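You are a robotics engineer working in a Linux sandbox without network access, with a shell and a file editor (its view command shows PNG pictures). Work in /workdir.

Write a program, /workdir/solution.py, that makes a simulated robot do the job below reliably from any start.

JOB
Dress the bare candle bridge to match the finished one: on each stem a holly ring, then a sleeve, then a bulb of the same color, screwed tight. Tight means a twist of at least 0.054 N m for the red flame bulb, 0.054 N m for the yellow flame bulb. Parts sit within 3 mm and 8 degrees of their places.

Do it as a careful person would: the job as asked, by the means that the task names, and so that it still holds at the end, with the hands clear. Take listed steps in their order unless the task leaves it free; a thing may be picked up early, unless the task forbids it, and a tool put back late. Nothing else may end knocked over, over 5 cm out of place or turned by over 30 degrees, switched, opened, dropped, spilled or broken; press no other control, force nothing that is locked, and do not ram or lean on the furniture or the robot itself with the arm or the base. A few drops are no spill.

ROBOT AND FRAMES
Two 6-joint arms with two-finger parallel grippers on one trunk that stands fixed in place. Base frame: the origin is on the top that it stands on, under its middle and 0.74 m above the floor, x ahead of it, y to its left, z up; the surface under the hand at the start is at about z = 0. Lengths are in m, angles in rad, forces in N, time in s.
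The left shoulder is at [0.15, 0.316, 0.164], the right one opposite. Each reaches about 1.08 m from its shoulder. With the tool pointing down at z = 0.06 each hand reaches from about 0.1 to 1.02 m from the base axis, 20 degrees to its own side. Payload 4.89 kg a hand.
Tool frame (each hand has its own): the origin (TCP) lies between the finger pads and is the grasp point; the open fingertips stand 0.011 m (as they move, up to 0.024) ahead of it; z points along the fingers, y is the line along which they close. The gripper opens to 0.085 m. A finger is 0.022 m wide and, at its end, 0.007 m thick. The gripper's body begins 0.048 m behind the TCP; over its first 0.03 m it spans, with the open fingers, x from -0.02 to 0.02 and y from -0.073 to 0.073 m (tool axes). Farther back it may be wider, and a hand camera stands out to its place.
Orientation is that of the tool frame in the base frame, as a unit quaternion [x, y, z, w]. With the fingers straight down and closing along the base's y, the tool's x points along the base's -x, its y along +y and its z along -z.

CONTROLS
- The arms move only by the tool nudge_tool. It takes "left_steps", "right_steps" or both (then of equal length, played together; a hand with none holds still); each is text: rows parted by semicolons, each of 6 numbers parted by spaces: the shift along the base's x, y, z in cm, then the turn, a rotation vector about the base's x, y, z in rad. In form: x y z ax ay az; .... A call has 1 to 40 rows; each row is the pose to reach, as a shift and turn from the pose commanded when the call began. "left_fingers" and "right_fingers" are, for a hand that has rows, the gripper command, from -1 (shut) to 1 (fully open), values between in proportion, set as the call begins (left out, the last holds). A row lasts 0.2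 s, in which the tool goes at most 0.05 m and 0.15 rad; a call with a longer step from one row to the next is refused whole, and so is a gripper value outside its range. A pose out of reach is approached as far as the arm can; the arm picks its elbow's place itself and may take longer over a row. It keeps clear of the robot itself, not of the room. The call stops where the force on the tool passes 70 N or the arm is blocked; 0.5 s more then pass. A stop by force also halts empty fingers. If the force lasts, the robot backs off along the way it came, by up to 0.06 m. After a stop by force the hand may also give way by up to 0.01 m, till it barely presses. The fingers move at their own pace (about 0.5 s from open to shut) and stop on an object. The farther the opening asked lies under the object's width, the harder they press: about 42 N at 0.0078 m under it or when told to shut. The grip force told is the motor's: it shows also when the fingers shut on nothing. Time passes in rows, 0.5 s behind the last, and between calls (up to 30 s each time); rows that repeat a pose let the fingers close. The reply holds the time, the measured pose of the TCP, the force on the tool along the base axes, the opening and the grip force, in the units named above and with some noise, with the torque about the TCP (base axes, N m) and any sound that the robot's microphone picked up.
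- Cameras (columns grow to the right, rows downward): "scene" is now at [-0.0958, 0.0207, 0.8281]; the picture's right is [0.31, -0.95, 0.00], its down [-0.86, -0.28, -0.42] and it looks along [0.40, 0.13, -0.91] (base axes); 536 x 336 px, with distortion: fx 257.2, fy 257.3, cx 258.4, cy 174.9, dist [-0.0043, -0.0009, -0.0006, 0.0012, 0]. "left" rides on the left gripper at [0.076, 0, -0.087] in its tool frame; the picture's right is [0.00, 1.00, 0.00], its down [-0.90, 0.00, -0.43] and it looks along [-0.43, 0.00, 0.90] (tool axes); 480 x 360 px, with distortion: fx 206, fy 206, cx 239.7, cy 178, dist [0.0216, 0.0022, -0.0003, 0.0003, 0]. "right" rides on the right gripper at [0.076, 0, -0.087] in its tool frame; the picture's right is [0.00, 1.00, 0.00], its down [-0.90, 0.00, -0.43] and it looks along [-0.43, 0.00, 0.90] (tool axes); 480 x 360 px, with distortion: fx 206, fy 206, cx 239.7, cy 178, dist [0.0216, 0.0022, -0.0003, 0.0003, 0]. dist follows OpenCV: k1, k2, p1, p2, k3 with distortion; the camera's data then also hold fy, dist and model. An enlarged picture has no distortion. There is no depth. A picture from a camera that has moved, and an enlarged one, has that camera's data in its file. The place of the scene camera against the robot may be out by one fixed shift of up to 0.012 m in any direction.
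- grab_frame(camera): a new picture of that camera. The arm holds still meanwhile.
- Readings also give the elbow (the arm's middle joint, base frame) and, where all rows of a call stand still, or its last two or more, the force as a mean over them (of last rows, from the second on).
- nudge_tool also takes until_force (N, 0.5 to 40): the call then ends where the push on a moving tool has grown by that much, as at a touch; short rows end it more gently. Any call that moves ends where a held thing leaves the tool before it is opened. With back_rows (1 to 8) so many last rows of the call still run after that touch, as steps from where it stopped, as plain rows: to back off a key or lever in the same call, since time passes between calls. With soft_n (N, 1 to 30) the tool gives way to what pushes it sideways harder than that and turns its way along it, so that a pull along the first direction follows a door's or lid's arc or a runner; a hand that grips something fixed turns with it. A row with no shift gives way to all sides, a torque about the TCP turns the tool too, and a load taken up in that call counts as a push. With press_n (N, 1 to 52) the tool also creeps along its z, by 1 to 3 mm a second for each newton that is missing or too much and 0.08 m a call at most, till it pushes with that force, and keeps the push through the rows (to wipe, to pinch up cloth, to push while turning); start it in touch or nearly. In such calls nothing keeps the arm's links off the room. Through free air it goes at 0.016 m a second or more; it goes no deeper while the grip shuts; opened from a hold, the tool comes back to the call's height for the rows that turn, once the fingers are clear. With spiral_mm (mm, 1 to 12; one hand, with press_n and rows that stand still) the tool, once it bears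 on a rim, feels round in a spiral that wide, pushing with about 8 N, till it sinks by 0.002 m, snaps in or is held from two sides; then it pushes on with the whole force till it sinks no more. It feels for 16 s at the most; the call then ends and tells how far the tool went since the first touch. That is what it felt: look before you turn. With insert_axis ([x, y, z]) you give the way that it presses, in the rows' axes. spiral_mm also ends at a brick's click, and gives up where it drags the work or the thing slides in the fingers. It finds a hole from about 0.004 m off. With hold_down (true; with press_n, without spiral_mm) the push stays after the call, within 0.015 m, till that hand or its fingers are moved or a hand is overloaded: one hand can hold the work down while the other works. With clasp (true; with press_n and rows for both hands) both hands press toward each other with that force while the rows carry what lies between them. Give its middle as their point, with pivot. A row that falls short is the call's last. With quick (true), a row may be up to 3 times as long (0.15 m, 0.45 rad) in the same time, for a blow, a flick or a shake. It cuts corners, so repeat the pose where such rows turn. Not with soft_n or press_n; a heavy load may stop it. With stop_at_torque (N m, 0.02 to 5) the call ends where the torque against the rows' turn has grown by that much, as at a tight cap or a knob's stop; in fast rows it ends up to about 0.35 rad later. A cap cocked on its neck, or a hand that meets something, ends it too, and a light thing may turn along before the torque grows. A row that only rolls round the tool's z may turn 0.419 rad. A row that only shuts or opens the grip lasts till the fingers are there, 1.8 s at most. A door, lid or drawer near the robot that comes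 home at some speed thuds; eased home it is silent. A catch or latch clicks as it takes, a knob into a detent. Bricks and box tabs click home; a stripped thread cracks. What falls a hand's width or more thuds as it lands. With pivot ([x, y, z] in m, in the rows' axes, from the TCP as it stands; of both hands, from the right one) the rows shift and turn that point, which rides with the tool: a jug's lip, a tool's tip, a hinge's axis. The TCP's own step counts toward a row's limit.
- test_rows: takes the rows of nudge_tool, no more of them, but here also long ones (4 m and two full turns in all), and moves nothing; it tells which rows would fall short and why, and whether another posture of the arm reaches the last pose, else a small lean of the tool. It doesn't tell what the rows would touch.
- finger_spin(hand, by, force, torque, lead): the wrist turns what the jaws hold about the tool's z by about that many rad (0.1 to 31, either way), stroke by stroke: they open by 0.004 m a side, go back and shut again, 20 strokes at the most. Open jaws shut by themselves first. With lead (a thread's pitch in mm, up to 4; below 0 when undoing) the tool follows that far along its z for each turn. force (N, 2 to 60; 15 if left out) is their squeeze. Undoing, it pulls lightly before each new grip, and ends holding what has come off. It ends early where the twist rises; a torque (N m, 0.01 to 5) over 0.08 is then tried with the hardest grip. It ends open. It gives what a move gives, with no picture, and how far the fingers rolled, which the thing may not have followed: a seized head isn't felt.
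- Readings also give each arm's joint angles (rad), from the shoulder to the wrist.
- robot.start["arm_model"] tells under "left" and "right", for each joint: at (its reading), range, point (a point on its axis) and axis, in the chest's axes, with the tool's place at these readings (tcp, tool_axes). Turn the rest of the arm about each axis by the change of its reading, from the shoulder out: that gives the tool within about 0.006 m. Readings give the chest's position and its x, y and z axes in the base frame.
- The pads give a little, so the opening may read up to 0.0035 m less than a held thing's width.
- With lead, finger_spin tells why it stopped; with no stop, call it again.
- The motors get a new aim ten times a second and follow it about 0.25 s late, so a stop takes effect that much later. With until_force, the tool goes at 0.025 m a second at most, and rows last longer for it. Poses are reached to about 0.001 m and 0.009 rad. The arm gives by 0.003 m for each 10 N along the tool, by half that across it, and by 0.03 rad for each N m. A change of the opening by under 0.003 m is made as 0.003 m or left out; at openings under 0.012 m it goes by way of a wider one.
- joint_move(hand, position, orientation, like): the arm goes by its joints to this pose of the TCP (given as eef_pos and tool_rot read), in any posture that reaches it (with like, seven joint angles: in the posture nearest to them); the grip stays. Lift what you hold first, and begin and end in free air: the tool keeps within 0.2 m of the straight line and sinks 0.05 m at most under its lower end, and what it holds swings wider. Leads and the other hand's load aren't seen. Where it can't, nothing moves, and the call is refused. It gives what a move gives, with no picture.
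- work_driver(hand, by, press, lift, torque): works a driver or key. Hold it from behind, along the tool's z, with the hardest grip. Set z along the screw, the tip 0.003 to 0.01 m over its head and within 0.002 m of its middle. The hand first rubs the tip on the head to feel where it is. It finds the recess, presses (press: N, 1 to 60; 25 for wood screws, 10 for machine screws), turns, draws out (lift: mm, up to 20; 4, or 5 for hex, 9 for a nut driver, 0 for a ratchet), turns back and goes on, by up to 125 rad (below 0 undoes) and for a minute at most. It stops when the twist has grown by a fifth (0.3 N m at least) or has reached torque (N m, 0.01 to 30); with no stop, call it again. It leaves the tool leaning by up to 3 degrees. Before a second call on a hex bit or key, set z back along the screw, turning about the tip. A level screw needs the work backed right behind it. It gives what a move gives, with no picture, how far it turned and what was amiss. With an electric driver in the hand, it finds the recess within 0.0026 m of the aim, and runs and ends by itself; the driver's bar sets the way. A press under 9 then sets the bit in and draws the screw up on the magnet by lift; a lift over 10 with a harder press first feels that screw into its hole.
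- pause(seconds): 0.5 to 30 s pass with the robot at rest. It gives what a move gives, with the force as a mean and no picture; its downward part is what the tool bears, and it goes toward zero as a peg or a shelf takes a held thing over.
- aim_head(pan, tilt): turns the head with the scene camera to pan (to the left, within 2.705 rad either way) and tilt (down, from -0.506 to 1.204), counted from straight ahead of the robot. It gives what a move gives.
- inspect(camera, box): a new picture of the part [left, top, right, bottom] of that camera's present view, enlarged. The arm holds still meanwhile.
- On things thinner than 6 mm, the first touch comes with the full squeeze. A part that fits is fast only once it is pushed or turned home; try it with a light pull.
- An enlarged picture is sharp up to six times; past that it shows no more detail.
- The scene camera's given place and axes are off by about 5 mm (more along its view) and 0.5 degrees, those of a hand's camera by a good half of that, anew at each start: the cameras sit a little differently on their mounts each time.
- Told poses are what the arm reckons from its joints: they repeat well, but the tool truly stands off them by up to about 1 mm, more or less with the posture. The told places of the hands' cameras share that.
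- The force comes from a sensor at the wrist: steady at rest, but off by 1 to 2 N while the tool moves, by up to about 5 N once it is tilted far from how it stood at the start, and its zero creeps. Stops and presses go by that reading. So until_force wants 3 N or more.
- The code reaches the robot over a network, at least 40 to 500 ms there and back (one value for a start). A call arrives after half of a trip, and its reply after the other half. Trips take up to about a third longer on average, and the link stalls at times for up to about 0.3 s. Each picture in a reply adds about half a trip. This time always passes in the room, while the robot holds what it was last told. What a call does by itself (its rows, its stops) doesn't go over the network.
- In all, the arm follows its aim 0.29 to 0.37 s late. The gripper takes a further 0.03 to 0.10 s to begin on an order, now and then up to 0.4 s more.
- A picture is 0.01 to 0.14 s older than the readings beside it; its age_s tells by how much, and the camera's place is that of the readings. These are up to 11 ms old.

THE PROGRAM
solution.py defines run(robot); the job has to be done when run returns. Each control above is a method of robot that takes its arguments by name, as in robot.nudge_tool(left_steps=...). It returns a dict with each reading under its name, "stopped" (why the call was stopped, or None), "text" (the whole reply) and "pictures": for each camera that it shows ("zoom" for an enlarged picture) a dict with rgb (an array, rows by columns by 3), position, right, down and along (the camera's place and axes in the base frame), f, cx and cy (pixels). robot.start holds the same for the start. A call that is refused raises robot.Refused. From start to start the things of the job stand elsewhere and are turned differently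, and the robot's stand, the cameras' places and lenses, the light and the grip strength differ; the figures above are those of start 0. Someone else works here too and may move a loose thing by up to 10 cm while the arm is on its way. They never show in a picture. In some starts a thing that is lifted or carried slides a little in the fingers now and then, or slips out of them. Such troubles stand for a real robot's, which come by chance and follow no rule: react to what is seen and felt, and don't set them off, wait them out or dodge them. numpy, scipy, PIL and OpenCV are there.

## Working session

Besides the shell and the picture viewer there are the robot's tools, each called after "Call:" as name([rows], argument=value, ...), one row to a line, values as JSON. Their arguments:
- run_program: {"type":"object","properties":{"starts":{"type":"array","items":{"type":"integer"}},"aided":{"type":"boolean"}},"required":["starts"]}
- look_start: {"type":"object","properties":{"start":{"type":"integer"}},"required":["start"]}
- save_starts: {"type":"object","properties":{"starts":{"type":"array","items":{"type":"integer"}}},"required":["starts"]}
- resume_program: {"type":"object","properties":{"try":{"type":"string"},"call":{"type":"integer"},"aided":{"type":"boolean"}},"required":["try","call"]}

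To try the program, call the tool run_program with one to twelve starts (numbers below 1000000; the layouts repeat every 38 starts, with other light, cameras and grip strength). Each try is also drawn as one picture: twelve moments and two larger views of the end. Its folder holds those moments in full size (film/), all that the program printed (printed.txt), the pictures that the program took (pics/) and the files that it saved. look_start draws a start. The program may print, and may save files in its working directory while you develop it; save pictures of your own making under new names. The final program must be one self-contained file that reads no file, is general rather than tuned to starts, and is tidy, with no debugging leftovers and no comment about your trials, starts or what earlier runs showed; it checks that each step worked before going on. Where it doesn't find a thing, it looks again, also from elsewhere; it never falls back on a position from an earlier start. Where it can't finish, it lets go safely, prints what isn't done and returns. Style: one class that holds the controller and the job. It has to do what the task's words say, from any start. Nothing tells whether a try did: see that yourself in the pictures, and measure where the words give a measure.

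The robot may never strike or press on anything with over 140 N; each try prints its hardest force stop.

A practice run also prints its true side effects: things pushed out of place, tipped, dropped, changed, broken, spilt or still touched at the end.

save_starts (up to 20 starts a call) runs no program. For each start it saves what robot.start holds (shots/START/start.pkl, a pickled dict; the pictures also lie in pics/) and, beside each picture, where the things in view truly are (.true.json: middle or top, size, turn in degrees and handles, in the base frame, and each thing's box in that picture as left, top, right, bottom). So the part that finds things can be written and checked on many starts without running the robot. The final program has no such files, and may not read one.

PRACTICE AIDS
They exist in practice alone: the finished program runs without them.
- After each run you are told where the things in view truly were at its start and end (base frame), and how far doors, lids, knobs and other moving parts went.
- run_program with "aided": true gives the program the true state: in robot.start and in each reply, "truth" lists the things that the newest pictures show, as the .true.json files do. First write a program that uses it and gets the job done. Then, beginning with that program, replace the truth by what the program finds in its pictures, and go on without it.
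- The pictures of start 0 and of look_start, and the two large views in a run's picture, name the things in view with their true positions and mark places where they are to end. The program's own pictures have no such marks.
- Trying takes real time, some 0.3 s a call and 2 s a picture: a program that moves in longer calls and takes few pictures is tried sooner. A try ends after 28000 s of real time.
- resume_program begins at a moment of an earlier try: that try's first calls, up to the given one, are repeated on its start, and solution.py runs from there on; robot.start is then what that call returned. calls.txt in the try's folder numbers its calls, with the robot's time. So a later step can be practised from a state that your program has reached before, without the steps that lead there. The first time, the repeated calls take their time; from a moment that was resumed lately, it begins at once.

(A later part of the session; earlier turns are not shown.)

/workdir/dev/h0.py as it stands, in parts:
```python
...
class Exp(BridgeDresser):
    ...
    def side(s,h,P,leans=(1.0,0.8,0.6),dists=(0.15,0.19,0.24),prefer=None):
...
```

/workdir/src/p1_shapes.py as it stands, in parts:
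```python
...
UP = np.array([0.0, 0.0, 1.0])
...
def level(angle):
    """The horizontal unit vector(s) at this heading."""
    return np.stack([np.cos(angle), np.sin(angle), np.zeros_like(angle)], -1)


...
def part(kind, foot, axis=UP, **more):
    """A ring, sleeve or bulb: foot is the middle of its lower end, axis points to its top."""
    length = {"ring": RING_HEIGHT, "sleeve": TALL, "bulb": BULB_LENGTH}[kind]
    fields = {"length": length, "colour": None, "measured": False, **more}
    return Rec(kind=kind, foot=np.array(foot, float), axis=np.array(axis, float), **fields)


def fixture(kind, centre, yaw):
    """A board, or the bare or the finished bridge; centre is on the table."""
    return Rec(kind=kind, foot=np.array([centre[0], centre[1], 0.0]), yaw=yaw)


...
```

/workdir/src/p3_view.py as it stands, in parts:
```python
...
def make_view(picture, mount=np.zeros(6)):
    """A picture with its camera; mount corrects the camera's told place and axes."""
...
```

Call:
run_program(starts=[4,9,22,23,29,33,35,1,2,7,12,19], aided=true)

```text
start 4: the program ran to its end; ended at 50 s after 26 calls; force stops 0; side effects: none; picture: runs/019_start4/film.png
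truly, at the start (base frame, m): bare candle bridge middle [0.277, -0.043, 0.071], turned -169.0 degrees; holly ring middle [0.486, 0.331, 0.006], turned 53.0 degrees; short candle sleeve middle [0.582, 0.146, 0.03], turned 145.0 degrees; holly ring middle [0.141, 0.183, 0.006], turned 69.0 degrees; tall candle sleeve middle [0.248, 0.255, 0.011], turned 62.0 degrees; holly ring middle [0.191, 0.36, 0.006], turned 31.0 degrees; short candle sleeve middle [0.105, 0.032, 0.03], turned -121.0 degrees; red flame bulb middle [0.379, -0.3, 0.011], turned 78.0 degrees; yellow flame bulb middle [0.327, -0.147, 0.011], turned -133.0 degrees; red flame bulb middle [0.161, -0.159, 0.011], turned -43.0 degrees; finished candle bridge middle [0.61, -0.08, 0.093], turned -90.0 degrees; peg board middle [0.327, 0.156, 0.013], turned -76.0 degrees
truly, at the end (base frame, m): bare candle bridge middle [0.277, -0.043, 0.071], turned -169.0 degrees; holly ring middle [0.486, 0.331, 0.006], turned 53.0 degrees; short candle sleeve middle [0.582, 0.146, 0.03], turned 145.0 degrees; holly ring middle [0.141, 0.183, 0.006], turned 69.0 degrees; tall candle sleeve middle [0.248, 0.255, 0.011], turned 62.0 degrees; holly ring middle [0.191, 0.36, 0.006], turned 31.0 degrees; short candle sleeve middle [0.105, 0.032, 0.03], turned -121.0 degrees; red flame bulb middle [0.379, -0.3, 0.011], turned 78.0 degrees; yellow flame bulb middle [0.327, -0.147, 0.011], turned -133.0 degrees; red flame bulb middle [0.161, -0.159, 0.011], turned -43.0 degrees; finished candle bridge middle [0.61, -0.08, 0.093], turned -90.0 degrees; peg board middle [0.327, 0.156, 0.013], turned -76.0 degrees
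left (0.43, 0.21, 0) [0.4921 0.1976 0.2835] [ 0.197  0.033  1.669  1.56   1.573 -0.005]
left (0.13, 0.2, 0) [0.1928 0.1877 0.2845] [ 0.489 -0.581  2.105  1.395  1.534  0.286]
right (0.43, -0.21, 0) [ 0.4913 -0.1969  0.2843] [0.199 0.028 1.674 1.567 1.573 0.002]
right (0.13, -0.2, 0) [ 0.1921 -0.188   0.2831] [ 0.485 -0.579  2.108  1.393  1.531  0.284]

start 9: the program ran to its end; ended at 42 s after 29 calls; force stops 0; side effects: none; picture: runs/019_start9/film.png
truly, at the start (base frame, m): bare candle bridge middle [0.28, -0.13, 0.071], turned -90.0 degrees; holly ring middle [0.107, -0.041, 0.006], turned -154.0 degrees; short candle sleeve middle [0.317, 0.244, 0.011], turned -98.0 degrees; holly ring middle [0.286, 0.047, 0.006], turned 4.0 degrees; tall candle sleeve middle [0.109, 0.215, 0.043], turned -123.0 degrees; holly ring middle [0.097, -0.147, 0.006], turned 125.0 degrees; short candle sleeve middle [0.383, -0.092, 0.03], turned -90.0 degrees; red flame bulb middle [0.382, -0.229, 0.011], turned -40.0 degrees; yellow flame bulb middle [0.391, -0.157, 0.011], turned -175.0 degrees; red flame bulb middle [0.194, -0.066, 0.011], turned 41.0 degrees; finished candle bridge middle [0.56, -0.13, 0.093], turned -90.0 degrees; peg board middle [0.243, 0.186, 0.013], turned -95.0 degrees
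truly, at the end (base frame, m): bare candle bridge middle [0.28, -0.13, 0.071], turned -90.0 degrees; holly ring middle [0.107, -0.041, 0.006], turned -154.0 degrees; short candle sleeve middle [0.317, 0.244, 0.011], turned -98.0 degrees; holly ring middle [0.286, 0.047, 0.006], turned 4.0 degrees; tall candle sleeve middle [0.109, 0.215, 0.043], turned -123.0 degrees; holly ring middle [0.097, -0.147, 0.006], turned 125.0 degrees; short candle sleeve middle [0.383, -0.092, 0.03], turned -90.0 degrees; red flame bulb middle [0.382, -0.229, 0.011], turned -40.0 degrees; red flame bulb middle [0.194, -0.066, 0.011], turned 41.0 degrees; peg board middle [0.243, 0.186, 0.013], turned -95.0 degrees; bulb holder middle [0.26, -0.39, 0.01], turned -90.0 degrees; finished candle bridge middle [0.56, -0.13, 0.093], turned -90.0 degrees
left (0.43, 0.21, 0) [0.4915 0.198  0.2839] [ 0.195  0.03   1.672  1.562  1.573 -0.003]
left (0.13, 0.2, 0) [0.1926 0.1877 0.2836] [ 0.487 -0.579  2.107  1.395  1.532  0.284]
right (0.43, -0.21, 0) [ 0.4916 -0.1968  0.284 ] [ 0.195  0.031  1.67   1.56   1.566 -0.005]
right (0.13, -0.2, 0) [ 0.1927 -0.188   0.2831] [ 0.487 -0.578  2.107  1.395  1.532  0.286]

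start 22: the program ran to its end; ended at 35 s after 23 calls; force stops 0; side effects: none; picture: runs/019_start22/film.png
truly, at the start (base frame, m): bare candle bridge middle [0.424, -0.199, 0.071], turned 85.0 degrees; holly ring middle [0.265, 0.219, 0.006], turned 109.0 degrees; short candle sleeve middle [0.289, 0.069, 0.03], turned 147.0 degrees; holly ring middle [0.389, -0.024, 0.006], turned -107.0 degrees; tall candle sleeve middle [0.329, -0.089, 0.043], turned -17.0 degrees; holly ring middle [0.175, 0.147, 0.006], turned 139.0 degrees; short candle sleeve middle [0.362, 0.25, 0.04], turned -30.0 degrees; red flame bulb middle [0.278, -0.23, 0.011], turned 167.0 degrees; red flame bulb middle [0.191, -0.031, 0.011], turned -135.0 degrees; finished candle bridge middle [0.61, -0.08, 0.093], turned -90.0 degrees; peg board middle [0.386, 0.201, 0.013], turned -65.0 degrees; bulb holder middle [0.31, -0.34, 0.01], turned -90.0 degrees
truly, at the end (base frame, m): bare candle bridge middle [0.424, -0.199, 0.071], turned 85.0 degrees; holly ring middle [0.265, 0.219, 0.006], turned 109.0 degrees; short candle sleeve middle [0.289, 0.069, 0.03], turned 147.0 degrees; holly ring middle [0.389, -0.024, 0.006], turned -107.0 degrees; tall candle sleeve middle [0.329, -0.089, 0.043], turned -17.0 degrees; holly ring middle [0.175, 0.147, 0.006], turned 139.0 degrees; short candle sleeve middle [0.362, 0.25, 0.04], turned -30.0 degrees; red flame bulb middle [0.278, -0.23, 0.011], turned 167.0 degrees; red flame bulb middle [0.191, -0.031, 0.011], turned -135.0 degrees; peg board middle [0.386, 0.201, 0.013], turned -65.0 degrees; finished candle bridge middle [0.61, -0.08, 0.093], turned -90.0 degrees
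left (0.43, 0.21, 0) [0.4919 0.1973 0.2837] [ 0.195  0.033  1.67   1.56   1.569 -0.007]
left (0.13, 0.2, 0) [0.1929 0.1881 0.2837] [ 0.487 -0.579  2.107  1.396  1.534  0.283]
right (0.43, -0.21, 0) [ 0.4917 -0.1967  0.2837] [0.201 0.031 1.67  1.562 1.576 0.002]
right (0.13, -0.2, 0) [ 0.1919 -0.1882  0.2837] [ 0.482 -0.585  2.108  1.393  1.529  0.278]

start 23: the program ran to its end; ended at 50 s after 29 calls; force stops 0; side effects: none; picture: runs/019_start23/film.png
truly, at the start (base frame, m): bare candle bridge middle [0.232, 0.032, 0.071], turned -88.0 degrees; holly ring middle [0.028, 0.251, 0.006], turned -103.0 degrees; short candle sleeve middle [0.094, 0.001, 0.03], turned -109.0 degrees; holly ring middle [0.424, 0.158, 0.006], turned 0.0 degrees; tall candle sleeve middle [0.32, 0.289, 0.011], turned -121.0 degrees; holly ring middle [0.021, 0.155, 0.006], turned 172.0 degrees; short candle sleeve middle [0.321, 0.431, 0.03], turned -128.0 degrees; red flame bulb middle [0.339, 0.148, 0.011], turned 98.0 degrees; yellow flame bulb middle [0.337, -0.009, 0.011], turned 149.0 degrees; red flame bulb middle [0.202, -0.37, 0.011], turned 153.0 degrees; finished candle bridge middle [0.51, 0.02, 0.093], turned -90.0 degrees
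truly, at the end (base frame, m): bare candle bridge middle [0.232, 0.032, 0.071], turned -88.0 degrees; holly ring middle [0.028, 0.251, 0.006], turned -103.0 degrees; short candle sleeve middle [0.094, 0.001, 0.03], turned -109.0 degrees; holly ring middle [0.424, 0.158, 0.006], turned 0.0 degrees; tall candle sleeve middle [0.32, 0.289, 0.011], turned -121.0 degrees; holly ring middle [0.021, 0.155, 0.006], turned 172.0 degrees; yellow flame bulb middle [0.337, -0.009, 0.011], turned 149.0 degrees; red flame bulb middle [0.202, -0.37, 0.011], turned 153.0 degrees; peg board middle [0.234, 0.307, 0.013], turned -118.0 degrees
left (0.43, 0.21, 0) [0.4922 0.2228 0.2843] [ 0.119 -0.007  1.71   1.569  1.527  0.316]
left (0.13, 0.2, 0) [0.1922 0.187  0.2831] [ 0.489 -0.576  2.107  1.393  1.531  0.29 ]
right (0.43, -0.21, 0) [ 0.4919 -0.1971  0.2842] [ 0.197  0.033  1.667  1.557  1.573 -0.002]
right (0.13, -0.2, 0) [ 0.1918 -0.1877  0.2837] [ 0.489 -0.579  2.107  1.393  1.532  0.288]

start 29: the program ran to its end; ended at 41 s after 29 calls; force stops 0; side effects: none; picture: runs/019_start29/film.png
truly, at the start (base frame, m): bare candle bridge middle [0.286, -0.129, 0.071], turned -86.0 degrees; holly ring middle [0.091, -0.054, 0.006], turned -79.0 degrees; short candle sleeve middle [0.166, 0.109, 0.012], turned -99.0 degrees; holly ring middle [0.082, 0.162, 0.006], turned 166.0 degrees; tall candle sleeve middle [0.36, -0.064, 0.043], turned 6.0 degrees; holly ring middle [0.166, -0.116, 0.006], turned -172.0 degrees; short candle sleeve middle [0.005, 0.193, 0.03], turned 87.0 degrees; yellow flame bulb middle [0.396, -0.326, 0.011], turned 61.0 degrees; red flame bulb middle [0.411, -0.409, 0.011], turned -55.0 degrees; finished candle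 bridge middle [0.56, -0.13, 0.093], turned -90.0 degrees; bulb holder middle [0.26, -0.39, 0.01], turned -90.0 degrees
truly, at the end (base frame, m): bare candle bridge middle [0.286, -0.129, 0.071], turned -86.0 degrees; holly ring middle [0.091, -0.054, 0.006], turned -79.0 degrees; short candle sleeve middle [0.166, 0.109, 0.012], turned -99.0 degrees; holly ring middle [0.082, 0.162, 0.006], turned 166.0 degrees; tall candle sleeve middle [0.36, -0.064, 0.043], turned 6.0 degrees; holly ring middle [0.166, -0.116, 0.006], turned -172.0 degrees; short candle sleeve middle [0.005, 0.193, 0.03], turned 87.0 degrees; red flame bulb middle [0.167, -0.34, 0.011], turned 101.0 degrees; yellow flame bulb middle [0.396, -0.326, 0.011], turned 61.0 degrees; peg board middle [0.24, 0.147, 0.013], turned -103.0 degrees; bulb holder middle [0.26, -0.39, 0.01], turned -90.0 degrees; finished candle bridge middle [0.56, -0.13, 0.093], turned -90.0 degrees
left (0.43, 0.21, 0) [0.4924 0.1972 0.2832] [ 0.195  0.031  1.672  1.564  1.569 -0.005]
left (0.13, 0.2, 0) [0.1921 0.1876 0.284 ] [ 0.487 -0.581  2.107  1.393  1.531  0.283]
right (0.43, -0.21, 0) [ 0.4925 -0.1975  0.2839] [0.197 0.033 1.67  1.562 1.574 0.   ]
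right (0.13, -0.2, 0) [ 0.1915 -0.1873  0.2836] [ 0.482 -0.583  2.108  1.391  1.524  0.281]

start 33: the program ran to its end; ended at 52 s after 29 calls; force stops 0; side effects: none; picture: runs/019_start33/film.png
truly, at the start (base frame, m): bare candle bridge middle [0.26, -0.115, 0.071], turned -134.0 degrees; short candle sleeve middle [0.22, 0.203, 0.03], turned 120.0 degrees; holly ring middle [0.38, 0.082, 0.006], turned 13.0 degrees; tall candle sleeve middle [0.293, 0.302, 0.011], turned -73.0 degrees; holly ring middle [0.377, 0.328, 0.006], turned -135.0 degrees; short candle sleeve middle [0.127, 0.156, 0.03], turned 78.0 degrees; red flame bulb middle [0.423, -0.188, 0.011], turned -83.0 degrees; yellow flame bulb middle [0.363, -0.286, 0.011], turned 67.0 degrees; red flame bulb middle [0.292, -0.32, 0.011], turned 179.0 degrees; finished candle bridge middle [0.51, -0.08, 0.093], turned -90.0 degrees; peg board middle [0.28, 0.18, 0.013], turned -90.0 degrees; bulb holder middle [0.21, -0.34, 0.01], turned -90.0 degrees
truly, at the end (base frame, m): bare candle bridge middle [0.26, -0.115, 0.071], turned -134.0 degrees; holly ring middle [0.138, 0.291, 0.006], turned 95.0 degrees; short candle sleeve middle [0.22, 0.203, 0.03], turned 120.0 degrees; holly ring middle [0.38, 0.082, 0.006], turned 13.0 degrees; tall candle sleeve middle [0.293, 0.302, 0.011], turned -73.0 degrees; holly ring middle [0.377, 0.328, 0.006], turned -135.0 degrees; short candle sleeve middle [0.127, 0.156, 0.03], turned 78.0 degrees; red flame bulb middle [0.423, -0.188, 0.011], turned -83.0 degrees; yellow flame bulb middle [0.363, -0.286, 0.011], turned 67.0 degrees; red flame bulb middle [0.292, -0.32, 0.011], turned 179.0 degrees; finished candle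 bridge middle [0.51, -0.08, 0.093], turned -90.0 degrees; peg board middle [0.28, 0.18, 0.013], turned -90.0 degrees
left (0.43, 0.21, 0) [0.4925 0.2225 0.284 ] [ 0.12  -0.005  1.709  1.571  1.531  0.323]
left (0.13, 0.2, 0) [0.1919 0.1878 0.2832] [ 0.485 -0.583  2.11   1.395  1.529  0.278]
right (0.43, -0.21, 0) [ 0.4918 -0.1971  0.2838] [ 0.199  0.031  1.672  1.564  1.574 -0.002]
right (0.13, -0.2, 0) [ 0.1921 -0.1874  0.2836] [ 0.483 -0.581  2.107  1.393  1.527  0.279]

start 35: the program ran to its end; ended at 37 s after 23 calls; force stops 0; side effects: none; picture: runs/019_start35/film.png
truly, at the start (base frame, m): bare candle bridge middle [0.301, 0.033, 0.071], turned -87.0 degrees; holly ring middle [0.285, 0.427, 0.006], turned 24.0 degrees; short candle sleeve middle [0.38, -0.043, 0.03], turned -37.0 degrees; holly ring middle [0.344, 0.252, 0.006], turned -100.0 degrees; tall candle sleeve middle [0.408, 0.148, 0.012], turned 162.0 degrees; holly ring middle [0.487, 0.012, 0.006], turned 156.0 degrees; short candle sleeve middle [0.197, 0.192, 0.03], turned -86.0 degrees; red flame bulb middle [0.462, 0.047, 0.011], turned 82.0 degrees; yellow flame bulb middle [0.193, -0.215, 0.011], turned 49.0 degrees; red flame bulb middle [0.223, -0.414, 0.011], turned -169.0 degrees; peg board middle [0.431, 0.279, 0.013], turned -87.0 degrees; finished candle bridge middle [0.61, 0.02, 0.093], turned -90.0 degrees; bulb holder middle [0.31, -0.24, 0.01], turned -90.0 degrees
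truly, at the end (base frame, m): bare candle bridge middle [0.301, 0.033, 0.071], turned -87.0 degrees; holly ring middle [0.285, 0.427, 0.006], turned 24.0 degrees; short candle sleeve middle [0.38, -0.043, 0.03], turned -37.0 degrees; holly ring middle [0.344, 0.252, 0.006], turned -100.0 degrees; tall candle sleeve middle [0.408, 0.148, 0.012], turned 162.0 degrees; holly ring middle [0.487, 0.012, 0.006], turned 156.0 degrees; short candle sleeve middle [0.197, 0.192, 0.03], turned -86.0 degrees; red flame bulb middle [0.462, 0.047, 0.011], turned 82.0 degrees; yellow flame bulb middle [0.193, -0.215, 0.011], turned 49.0 degrees; red flame bulb middle [0.223, -0.414, 0.011], turned -169.0 degrees; finished candle bridge middle [0.61, 0.02, 0.093], turned -90.0 degrees; bulb holder middle [0.31, -0.24, 0.01], turned -90.0 degrees; peg board middle [0.431, 0.279, 0.013], turned -87.0 degrees
left (0.43, 0.21, 0) [0.4923 0.1977 0.2836] [ 0.197  0.033  1.67   1.562  1.573 -0.003]
left (0.13, 0.2, 0) [0.1919 0.1879 0.284 ] [ 0.487 -0.581  2.107  1.391  1.532  0.286]
right (0.43, -0.21, 0) [ 0.4914 -0.1974  0.2833] [ 0.195  0.03   1.672  1.562  1.567 -0.009]
right (0.13, -0.2, 0) [ 0.1925 -0.1876  0.2846] [ 0.483 -0.581  2.105  1.393  1.529  0.279]

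start 1: the program ran to its end; ended at 39 s after 23 calls; force stops 0; side effects: none; picture: runs/019_start1/film.png
truly, at the start (base frame, m): bare candle bridge middle [0.24, -0.019, 0.071], turned -144.0 degrees; holly ring middle [0.292, 0.186, 0.006], turned -76.0 degrees; short candle sleeve middle [0.134, 0.224, 0.03], turned -53.0 degrees; holly ring middle [0.474, 0.351, 0.006], turned -20.0 degrees; tall candle sleeve middle [0.308, 0.346, 0.043], turned -126.0 degrees; holly ring middle [0.458, -0.022, 0.006], turned 164.0 degrees; short candle sleeve middle [0.522, 0.073, 0.03], turned -21.0 degrees; red flame bulb middle [0.096, -0.235, 0.011], turned 99.0 degrees; yellow flame bulb middle [0.376, -0.117, 0.011], turned 92.0 degrees; red flame bulb middle [0.275, -0.177, 0.011], turned 160.0 degrees; finished candle bridge middle [0.61, -0.03, 0.093], turned -90.0 degrees; peg board middle [0.38, 0.23, 0.013], turned -90.0 degrees
truly, at the end (base frame, m): bare candle bridge middle [0.24, -0.019, 0.071], turned -144.0 degrees; holly ring middle [0.292, 0.186, 0.006], turned -76.0 degrees; short candle sleeve middle [0.134, 0.224, 0.03], turned -53.0 degrees; holly ring middle [0.474, 0.351, 0.006], turned -20.0 degrees; tall candle sleeve middle [0.308, 0.346, 0.043], turned -126.0 degrees; holly ring middle [0.458, -0.022, 0.006], turned 164.0 degrees; short candle sleeve middle [0.522, 0.073, 0.03], turned -21.0 degrees; red flame bulb middle [0.096, -0.235, 0.011], turned 99.0 degrees; yellow flame bulb middle [0.376, -0.117, 0.011], turned 92.0 degrees; red flame bulb middle [0.275, -0.177, 0.011], turned 160.0 degrees; peg board middle [0.38, 0.23, 0.013], turned -90.0 degrees; finished candle bridge middle [0.61, -0.03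, 0.093], turned -90.0 degrees
left (0.43, 0.21, 0) [0.4916 0.198  0.284 ] [0.197 0.028 1.674 1.567 1.574 0.003]
left (0.13, 0.2, 0) [0.1927 0.1869 0.2838] [ 0.489 -0.574  2.103  1.393  1.532  0.286]
right (0.43, -0.21, 0) [ 0.4916 -0.197   0.2831] [0.201 0.033 1.67  1.562 1.576 0.003]
right (0.13, -0.2, 0) [ 0.1928 -0.1874  0.2842] [ 0.483 -0.579  2.105  1.393  1.529  0.283]

start 2: the program ran to its end; ended at 48 s after 26 calls; force stops 0; side effects: none; picture: runs/019_start2/film.png
truly, at the start (base frame, m): bare candle bridge middle [0.258, -0.137, 0.071], turned 172.0 degrees; holly ring middle [0.358, 0.325, 0.006], turned -132.0 degrees; short candle sleeve middle [0.455, 0.132, 0.03], turned 116.0 degrees; holly ring middle [0.528, 0.227, 0.006], turned 76.0 degrees; tall candle sleeve middle [0.331, 0.349, 0.043], turned -85.0 degrees; holly ring middle [0.272, 0.183, 0.006], turned -23.0 degrees; short candle sleeve middle [0.201, 0.025, 0.03], turned 145.0 degrees; red flame bulb middle [0.41, -0.452, 0.011], turned -140.0 degrees; yellow flame bulb middle [0.406, -0.267, 0.011], turned -124.0 degrees; red flame bulb middle [0.242, -0.266, 0.011], turned -164.0 degrees; finished candle bridge middle [0.61, -0.08, 0.093], turned -90.0 degrees; peg board middle [0.38, 0.18, 0.013], turned -90.0 degrees; bulb holder middle [0.269, -0.321, 0.01], turned -114.0 degrees
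truly, at the end (base frame, m): bare candle bridge middle [0.258, -0.137, 0.071], turned 172.0 degrees; holly ring middle [0.358, 0.325, 0.006], turned -132.0 degrees; short candle sleeve middle [0.455, 0.132, 0.03], turned 116.0 degrees; holly ring middle [0.528, 0.227, 0.006], turned 76.0 degrees; tall candle sleeve middle [0.331, 0.349, 0.043], turned -85.0 degrees; holly ring middle [0.272, 0.183, 0.006], turned -23.0 degrees; short candle sleeve middle [0.201, 0.025, 0.03], turned 145.0 degrees; peg board middle [0.38, 0.18, 0.013], turned -90.0 degrees; finished candle bridge middle [0.61, -0.08, 0.093], turned -90.0 degrees
left (0.43, 0.21, 0) [0.4932 0.21   0.2833] [0.159 0.016 1.688 1.566 1.55  0.161]
left (0.13, 0.2, 0) [0.1922 0.1872 0.2841] [ 0.485 -0.576  2.103  1.389  1.529  0.284]
right (0.43, -0.21, 0) [ 0.4911 -0.1972  0.2835] [0.199 0.028 1.676 1.569 1.576 0.007]
right (0.13, -0.2, 0) [ 0.1923 -0.1875  0.2841] [ 0.49  -0.578  2.105  1.393  1.536  0.288]

start 7: the program ran to its end; ended at 39 s after 20 calls; force stops 0; side effects: none; picture: runs/019_start7/film.png
truly, at the start (base frame, m): bare candle bridge middle [0.255, -0.028, 0.071], turned -7.0 degrees; holly ring middle [0.482, 0.425, 0.006], turned -47.0 degrees; short candle sleeve middle [0.279, 0.322, 0.03], turned -125.0 degrees; holly ring middle [0.242, 0.222, 0.006], turned -177.0 degrees; tall candle sleeve middle [0.386, 0.143, 0.043], turned 165.0 degrees; short candle sleeve middle [0.295, 0.41, 0.03], turned -111.0 degrees; red flame bulb middle [0.467, -0.288, 0.011], turned 3.0 degrees; yellow flame bulb middle [0.149, -0.3, 0.011], turned -57.0 degrees; red flame bulb middle [0.355, -0.393, 0.011], turned -170.0 degrees; finished candle bridge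 middle [0.61, 0.02, 0.093], turned -90.0 degrees; peg board middle [0.38, 0.28, 0.013], turned -90.0 degrees; bulb holder middle [0.31, -0.24, 0.01], turned -90.0 degrees
truly, at the end (base frame, m): bare candle bridge middle [0.255, -0.028, 0.071], turned -7.0 degrees; holly ring middle [0.482, 0.425, 0.006], turned -47.0 degrees; short candle sleeve middle [0.279, 0.322, 0.03], turned -125.0 degrees; holly ring middle [0.242, 0.222, 0.006], turned -177.0 degrees; tall candle sleeve middle [0.386, 0.143, 0.043], turned 165.0 degrees; holly ring middle [0.129, 0.298, 0.006], turned -1.0 degrees; short candle sleeve middle [0.295, 0.41, 0.03], turned -111.0 degrees; red flame bulb middle [0.467, -0.288, 0.011], turned 3.0 degrees; peg board middle [0.38, 0.28, 0.013], turned -90.0 degrees; finished candle bridge middle [0.61, 0.02, 0.093], turned -90.0 degrees
left (0.43, 0.21, 0) [0.4918 0.1973 0.2842] [0.195 0.028 1.674 1.567 1.571 0.   ]
left (0.13, 0.2, 0) [0.192  0.1874 0.2837] [ 0.489 -0.578  2.105  1.393  1.532  0.281]
right (0.43, -0.21, 0) [ 0.492  -0.1974  0.2839] [ 0.199  0.03   1.672  1.566  1.574 -0.005]
right (0.13, -0.2, 0) [ 0.1919 -0.1873  0.284 ] [ 0.489 -0.578  2.105  1.391  1.532  0.29 ]

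start 12: the program ran to its end; ended at 32 s after 17 calls; force stops 0; side effects: none; picture: runs/019_start12/film.png
truly, at the start (base frame, m): bare candle bridge middle [0.315, 0.014, 0.071], turned -84.0 degrees; holly ring middle [0.468, 0.316, 0.006], turned -25.0 degrees; short candle sleeve middle [0.383, 0.418, 0.03], turned -145.0 degrees; holly ring middle [0.418, 0.106, 0.006], turned 27.0 degrees; tall candle sleeve middle [0.502, 0.093, 0.043], turned -139.0 degrees; holly ring middle [0.215, 0.315, 0.006], turned 63.0 degrees; short candle sleeve middle [0.187, 0.025, 0.03], turned -135.0 degrees; red flame bulb middle [0.192, -0.23, 0.011], turned 47.0 degrees; yellow flame bulb middle [0.175, -0.366, 0.011], turned -73.0 degrees; red flame bulb middle [0.5, -0.128, 0.011], turned 75.0 degrees; finished candle bridge middle [0.61, 0.02, 0.093], turned -90.0 degrees; bulb holder middle [0.31, -0.24, 0.01], turned -90.0 degrees; peg board middle [0.38, 0.28, 0.013], turned -90.0 degrees
truly, at the end (base frame, m): bare candle bridge middle [0.315, 0.014, 0.071], turned -84.0 degrees; holly ring middle [0.468, 0.316, 0.006], turned -25.0 degrees; short candle sleeve middle [0.383, 0.418, 0.03], turned -145.0 degrees; holly ring middle [0.418, 0.106, 0.006], turned 27.0 degrees; tall candle sleeve middle [0.502, 0.093, 0.043], turned -139.0 degrees; holly ring middle [0.215, 0.315, 0.006], turned 63.0 degrees; short candle sleeve middle [0.187, 0.025, 0.03], turned -135.0 degrees; red flame bulb middle [0.192, -0.23, 0.011], turned 47.0 degrees; peg board middle [0.38, 0.28, 0.013], turned -90.0 degrees; finished candle bridge middle [0.61, 0.02, 0.093], turned -90.0 degrees
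left (0.43, 0.21, 0) [0.4917 0.1978 0.284 ] [ 0.197  0.028  1.676  1.567  1.573 -0.002]
left (0.13, 0.2, 0) [0.1925 0.1872 0.2835] [ 0.487 -0.574  2.105  1.389  1.531  0.281]
right (0.43, -0.21, 0) [ 0.4916 -0.1971  0.2836] [0.197 0.031 1.672 1.562 1.569 0.   ]
right (0.13, -0.2, 0) [ 0.1917 -0.1877  0.2841] [ 0.485 -0.579  2.105  1.389  1.529  0.279]

start 19: the program ran to its end; ended at 38 s after 20 calls; force stops 0; side effects: none; picture: runs/019_start19/film.png
truly, at the start (base frame, m): bare candle bridge middle [0.297, 0.058, 0.071], turned 83.0 degrees; holly ring middle [0.307, 0.458, 0.006], turned -166.0 degrees; short candle sleeve middle [-0.002, 0.185, 0.03], turned 156.0 degrees; holly ring middle [0.403, 0.327, 0.006], turned 60.0 degrees; tall candle sleeve middle [0.174, 0.068, 0.043], turned -171.0 degrees; holly ring middle [0.132, 0.269, 0.006], turned -11.0 degrees; short candle sleeve middle [0.213, 0.187, 0.03], turned -8.0 degrees; red flame bulb middle [0.217, -0.256, 0.011], turned -70.0 degrees; yellow flame bulb middle [0.003, -0.13, 0.011], turned 141.0 degrees; red flame bulb middle [0.164, 0.003, 0.011], turned 160.0 degrees; finished candle bridge middle [0.46, 0.12, 0.093], turned -90.0 degrees
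truly, at the end (base frame, m): bare candle bridge middle [0.297, 0.058, 0.071], turned 83.0 degrees; holly ring middle [0.307, 0.458, 0.006], turned -166.0 degrees; short candle sleeve middle [-0.002, 0.185, 0.03], turned 156.0 degrees; holly ring middle [0.403, 0.327, 0.006], turned 60.0 degrees; holly ring middle [0.132, 0.269, 0.006], turned -11.0 degrees; short candle sleeve middle [0.213, 0.187, 0.03], turned -8.0 degrees; red flame bulb middle [0.217, -0.256, 0.011], turned -70.0 degrees; yellow flame bulb middle [0.003, -0.13, 0.011], turned 141.0 degrees; red flame bulb middle [0.164, 0.003, 0.011], turned 160.0 degrees; peg board middle [0.23, 0.38, 0.013], turned -90.0 degrees; bulb holder middle [0.16, -0.14, 0.01], turned -90.0 degrees; finished candle bridge middle [0.46, 0.12, 0.093], turned -90.0 degrees
left (0.43, 0.21, 0) [0.4922 0.223  0.2837] [ 0.119 -0.007  1.712  1.573  1.527  0.321]
left (0.13, 0.2, 0) [0.1919 0.1873 0.2836] [ 0.49  -0.576  2.105  1.393  1.534  0.281]
right (0.43, -0.21, 0) [ 0.4915 -0.1972  0.2838] [ 0.197  0.031  1.67   1.56   1.573 -0.003]
right (0.13, -0.2, 0) [ 0.1923 -0.1878  0.2842] [ 0.485 -0.579  2.105  1.391  1.532  0.283]
```

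```bash
cd /workdir; ls -la --time-style=full-iso runs/019*/log.pkl runs/019*/solution.py | awk '{print $7,$9}' | sort | cut -c1-8,19-
```

```text
01:22:14 runs/019_start7/solution.py
01:22:17 runs/019_start1/solution.py
01:22:17 runs/019_start19/solution.py
01:22:18 runs/019_start33/solution.py
01:22:47 runs/019_start35/solution.py
01:22:50 runs/019_start23/solution.py
01:22:51 runs/019_start12/solution.py
01:22:52 runs/019_start2/solution.py
01:23:12 runs/019_start7/log.pkl
01:23:20 runs/019_start19/log.pkl
01:23:25 runs/019_start22/solution.py
01:23:25 runs/019_start4/solution.py
01:23:27 runs/019_start1/log.pkl
01:23:28 runs/019_start29/solution.py
01:23:29 runs/019_start9/solution.py
01:23:41 runs/019_start12/log.pkl
01:23:44 runs/019_start33/log.pkl
01:23:47 runs/019_start35/log.pkl
01:24:10 runs/019_start2/log.pkl
01:24:11 runs/019_start23/log.pkl
01:24:24 runs/019_start22/log.pkl
01:24:36 runs/019_start29/log.pkl
01:24:39 runs/019_start4/log.pkl
01:24:40 runs/019_start9/log.pkl
```

```bash
cd /workdir
cat > dev/ds.py <<'EOF'
import pickle,glob,numpy as np,cv2
def logs(pat='runs/019_start*'):
    for d in sorted(glob.glob('/workdir/'+pat)):
        try: yield int(d.split('start')[-1]),pickle.load(open(d+'/log.pkl','rb'))
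        except FileNotFoundError: pass
def tile(ims,cols,out='/workdir/dev/m.png',size=(480,358)):
    ims=[cv2.resize(np.ascontiguousarray(i),size,interpolation=cv2.INTER_AREA) for i in ims]
    while len(ims)%cols: ims.append(ims[0]*0)
    cv2.imwrite(out,np.vstack([np.hstack(ims[i:i+cols]) for i in range(0,len(ims),cols)])[:,:,::-1])
EOF
python3 - <<'EOF'
import sys; sys.path.insert(0,'dev')
from ds import *
D=dict(logs()); tile([e['pic']['rgb'] for s in(22,29) for e in D[s][:8]],4)
EOF
```

```text
(no output)
```

View /workdir/dev/m.png

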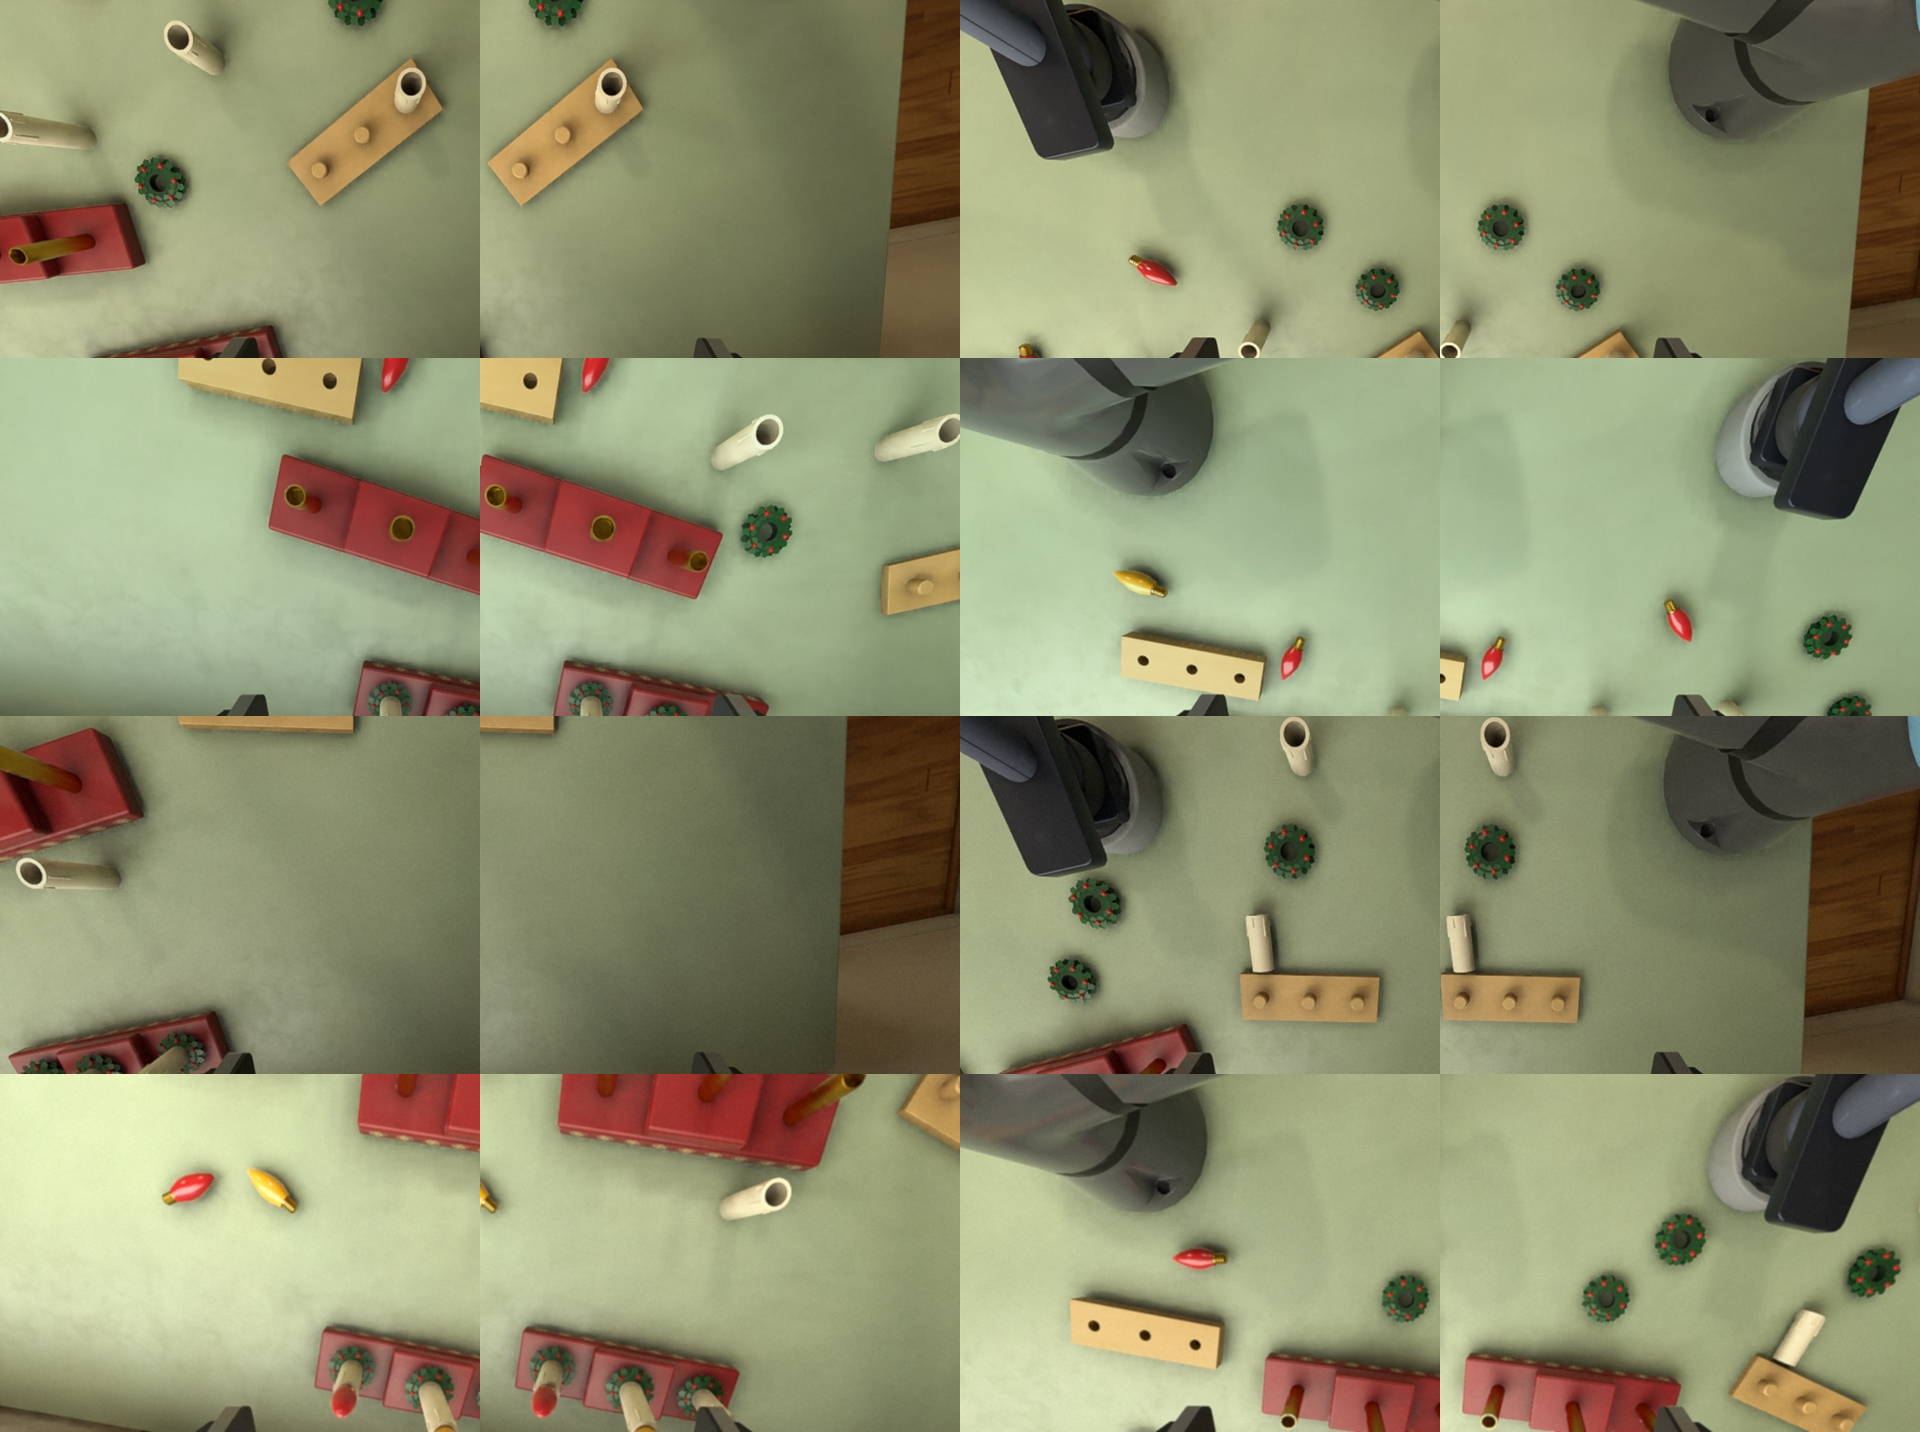

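```bash
cd /workdir; cat > src/p4_find.py <<'EOF'
def band(values, low, high, soft):
    """1 between low and high, falling to 0 over about soft at either side."""
    return np.clip(np.minimum(values - low, high - values) / soft + 0.5, 0, 1)


def tints(view):
    """How much redder, bluer and lighter each pixel is than the table round it (log ratios)."""
    logs = np.log(cv2.GaussianBlur(view.rgb.astype(np.float32), (0, 0), 0.7) + 8)
    maps = np.dstack([logs[..., 0] - logs[..., 1], logs[..., 2] - logs[..., 1], logs[..., 1]])
    small = maps[::4, ::4]
    green = (small[..., 0] < 0.04) & (small[..., 1] < -0.03) & (small[..., 1] > -0.6)
    green &= small[..., 2] > np.percentile(small[..., 2], 80) - 0.9
    table = np.median(small[green] if green.any() else small.reshape(-1, 3), axis=0)
    for tolerance in ([0.06, 0.2, 0.7], [0.03, 0.07, 0.35]):
        weight = np.all(np.abs(small - table) < tolerance, axis=-1).astype(np.float32)
        total = cv2.GaussianBlur(weight, (0, 0), 9)[..., None]
        table = (cv2.GaussianBlur(small * weight[..., None], (0, 0), 9) + 0.01 * table) / (total + 0.01)
    return (maps - cv2.resize(table, maps.shape[1::-1])).transpose(2, 0, 1)


EOF
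cat > dev/ld.py <<'EOF'
import sys,time; sys.path.insert(0,'/workdir/dev')
from ds import *
exec(''.join(open('/workdir/src/'+f).read() for f in['p1_shapes.py','p2_arm.py','p3_view.py','p4_find.py']))
np.set_printoptions(precision=4,suppress=True,linewidth=200)
def conv(t):
    n=t['name']; c=np.array(t['centre']); yaw=np.radians(t['yaw']); lv=level(yaw)
    if 'bridge' in n: return fixture('finished' if 'fin' in n else 'bare',c,yaw)
    if 'board' in n or 'holder' in n: return fixture('board',c,yaw)
    kind='ring' if 'ring' in n else 'sleeve' if 'sleeve' in n else 'bulb'; L=t['size'][2]
    ax=UP if t['tilt']<45 else -lv
    return part(kind,c-ax*L/2,ax,length=L,colour=n.split()[0] if kind=='bulb' else None)
def all_truth(log):
    T={}
    for e in log:
        for t in e['truth']: T[t['name'],round(t['centre'][0],2),round(t['centre'][1],2)]=t
    return [conv(t) for t in T.values()]
EOF
python3 - <<'EOF'
exec(open('dev/ld.py').read())
D=dict(logs()); ims=[]
for s,i in((22,0),(22,5),(29,2),(29,5),(4,0),(35,7)):
    v=make_view(D[s][i]['pic']); r,b,l=tints(v)
    f=lambda m,k:cv2.applyColorMap(np.clip(128+m*k,0,255).astype('u1'),cv2.COLORMAP_TURBO)[...,::-1]
    ims+=[v.rgb,f(r,400),f(b,250),f(l,100)]
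tile(ims,4,size=(400,298))
EOF
```

```text
(no output)
```

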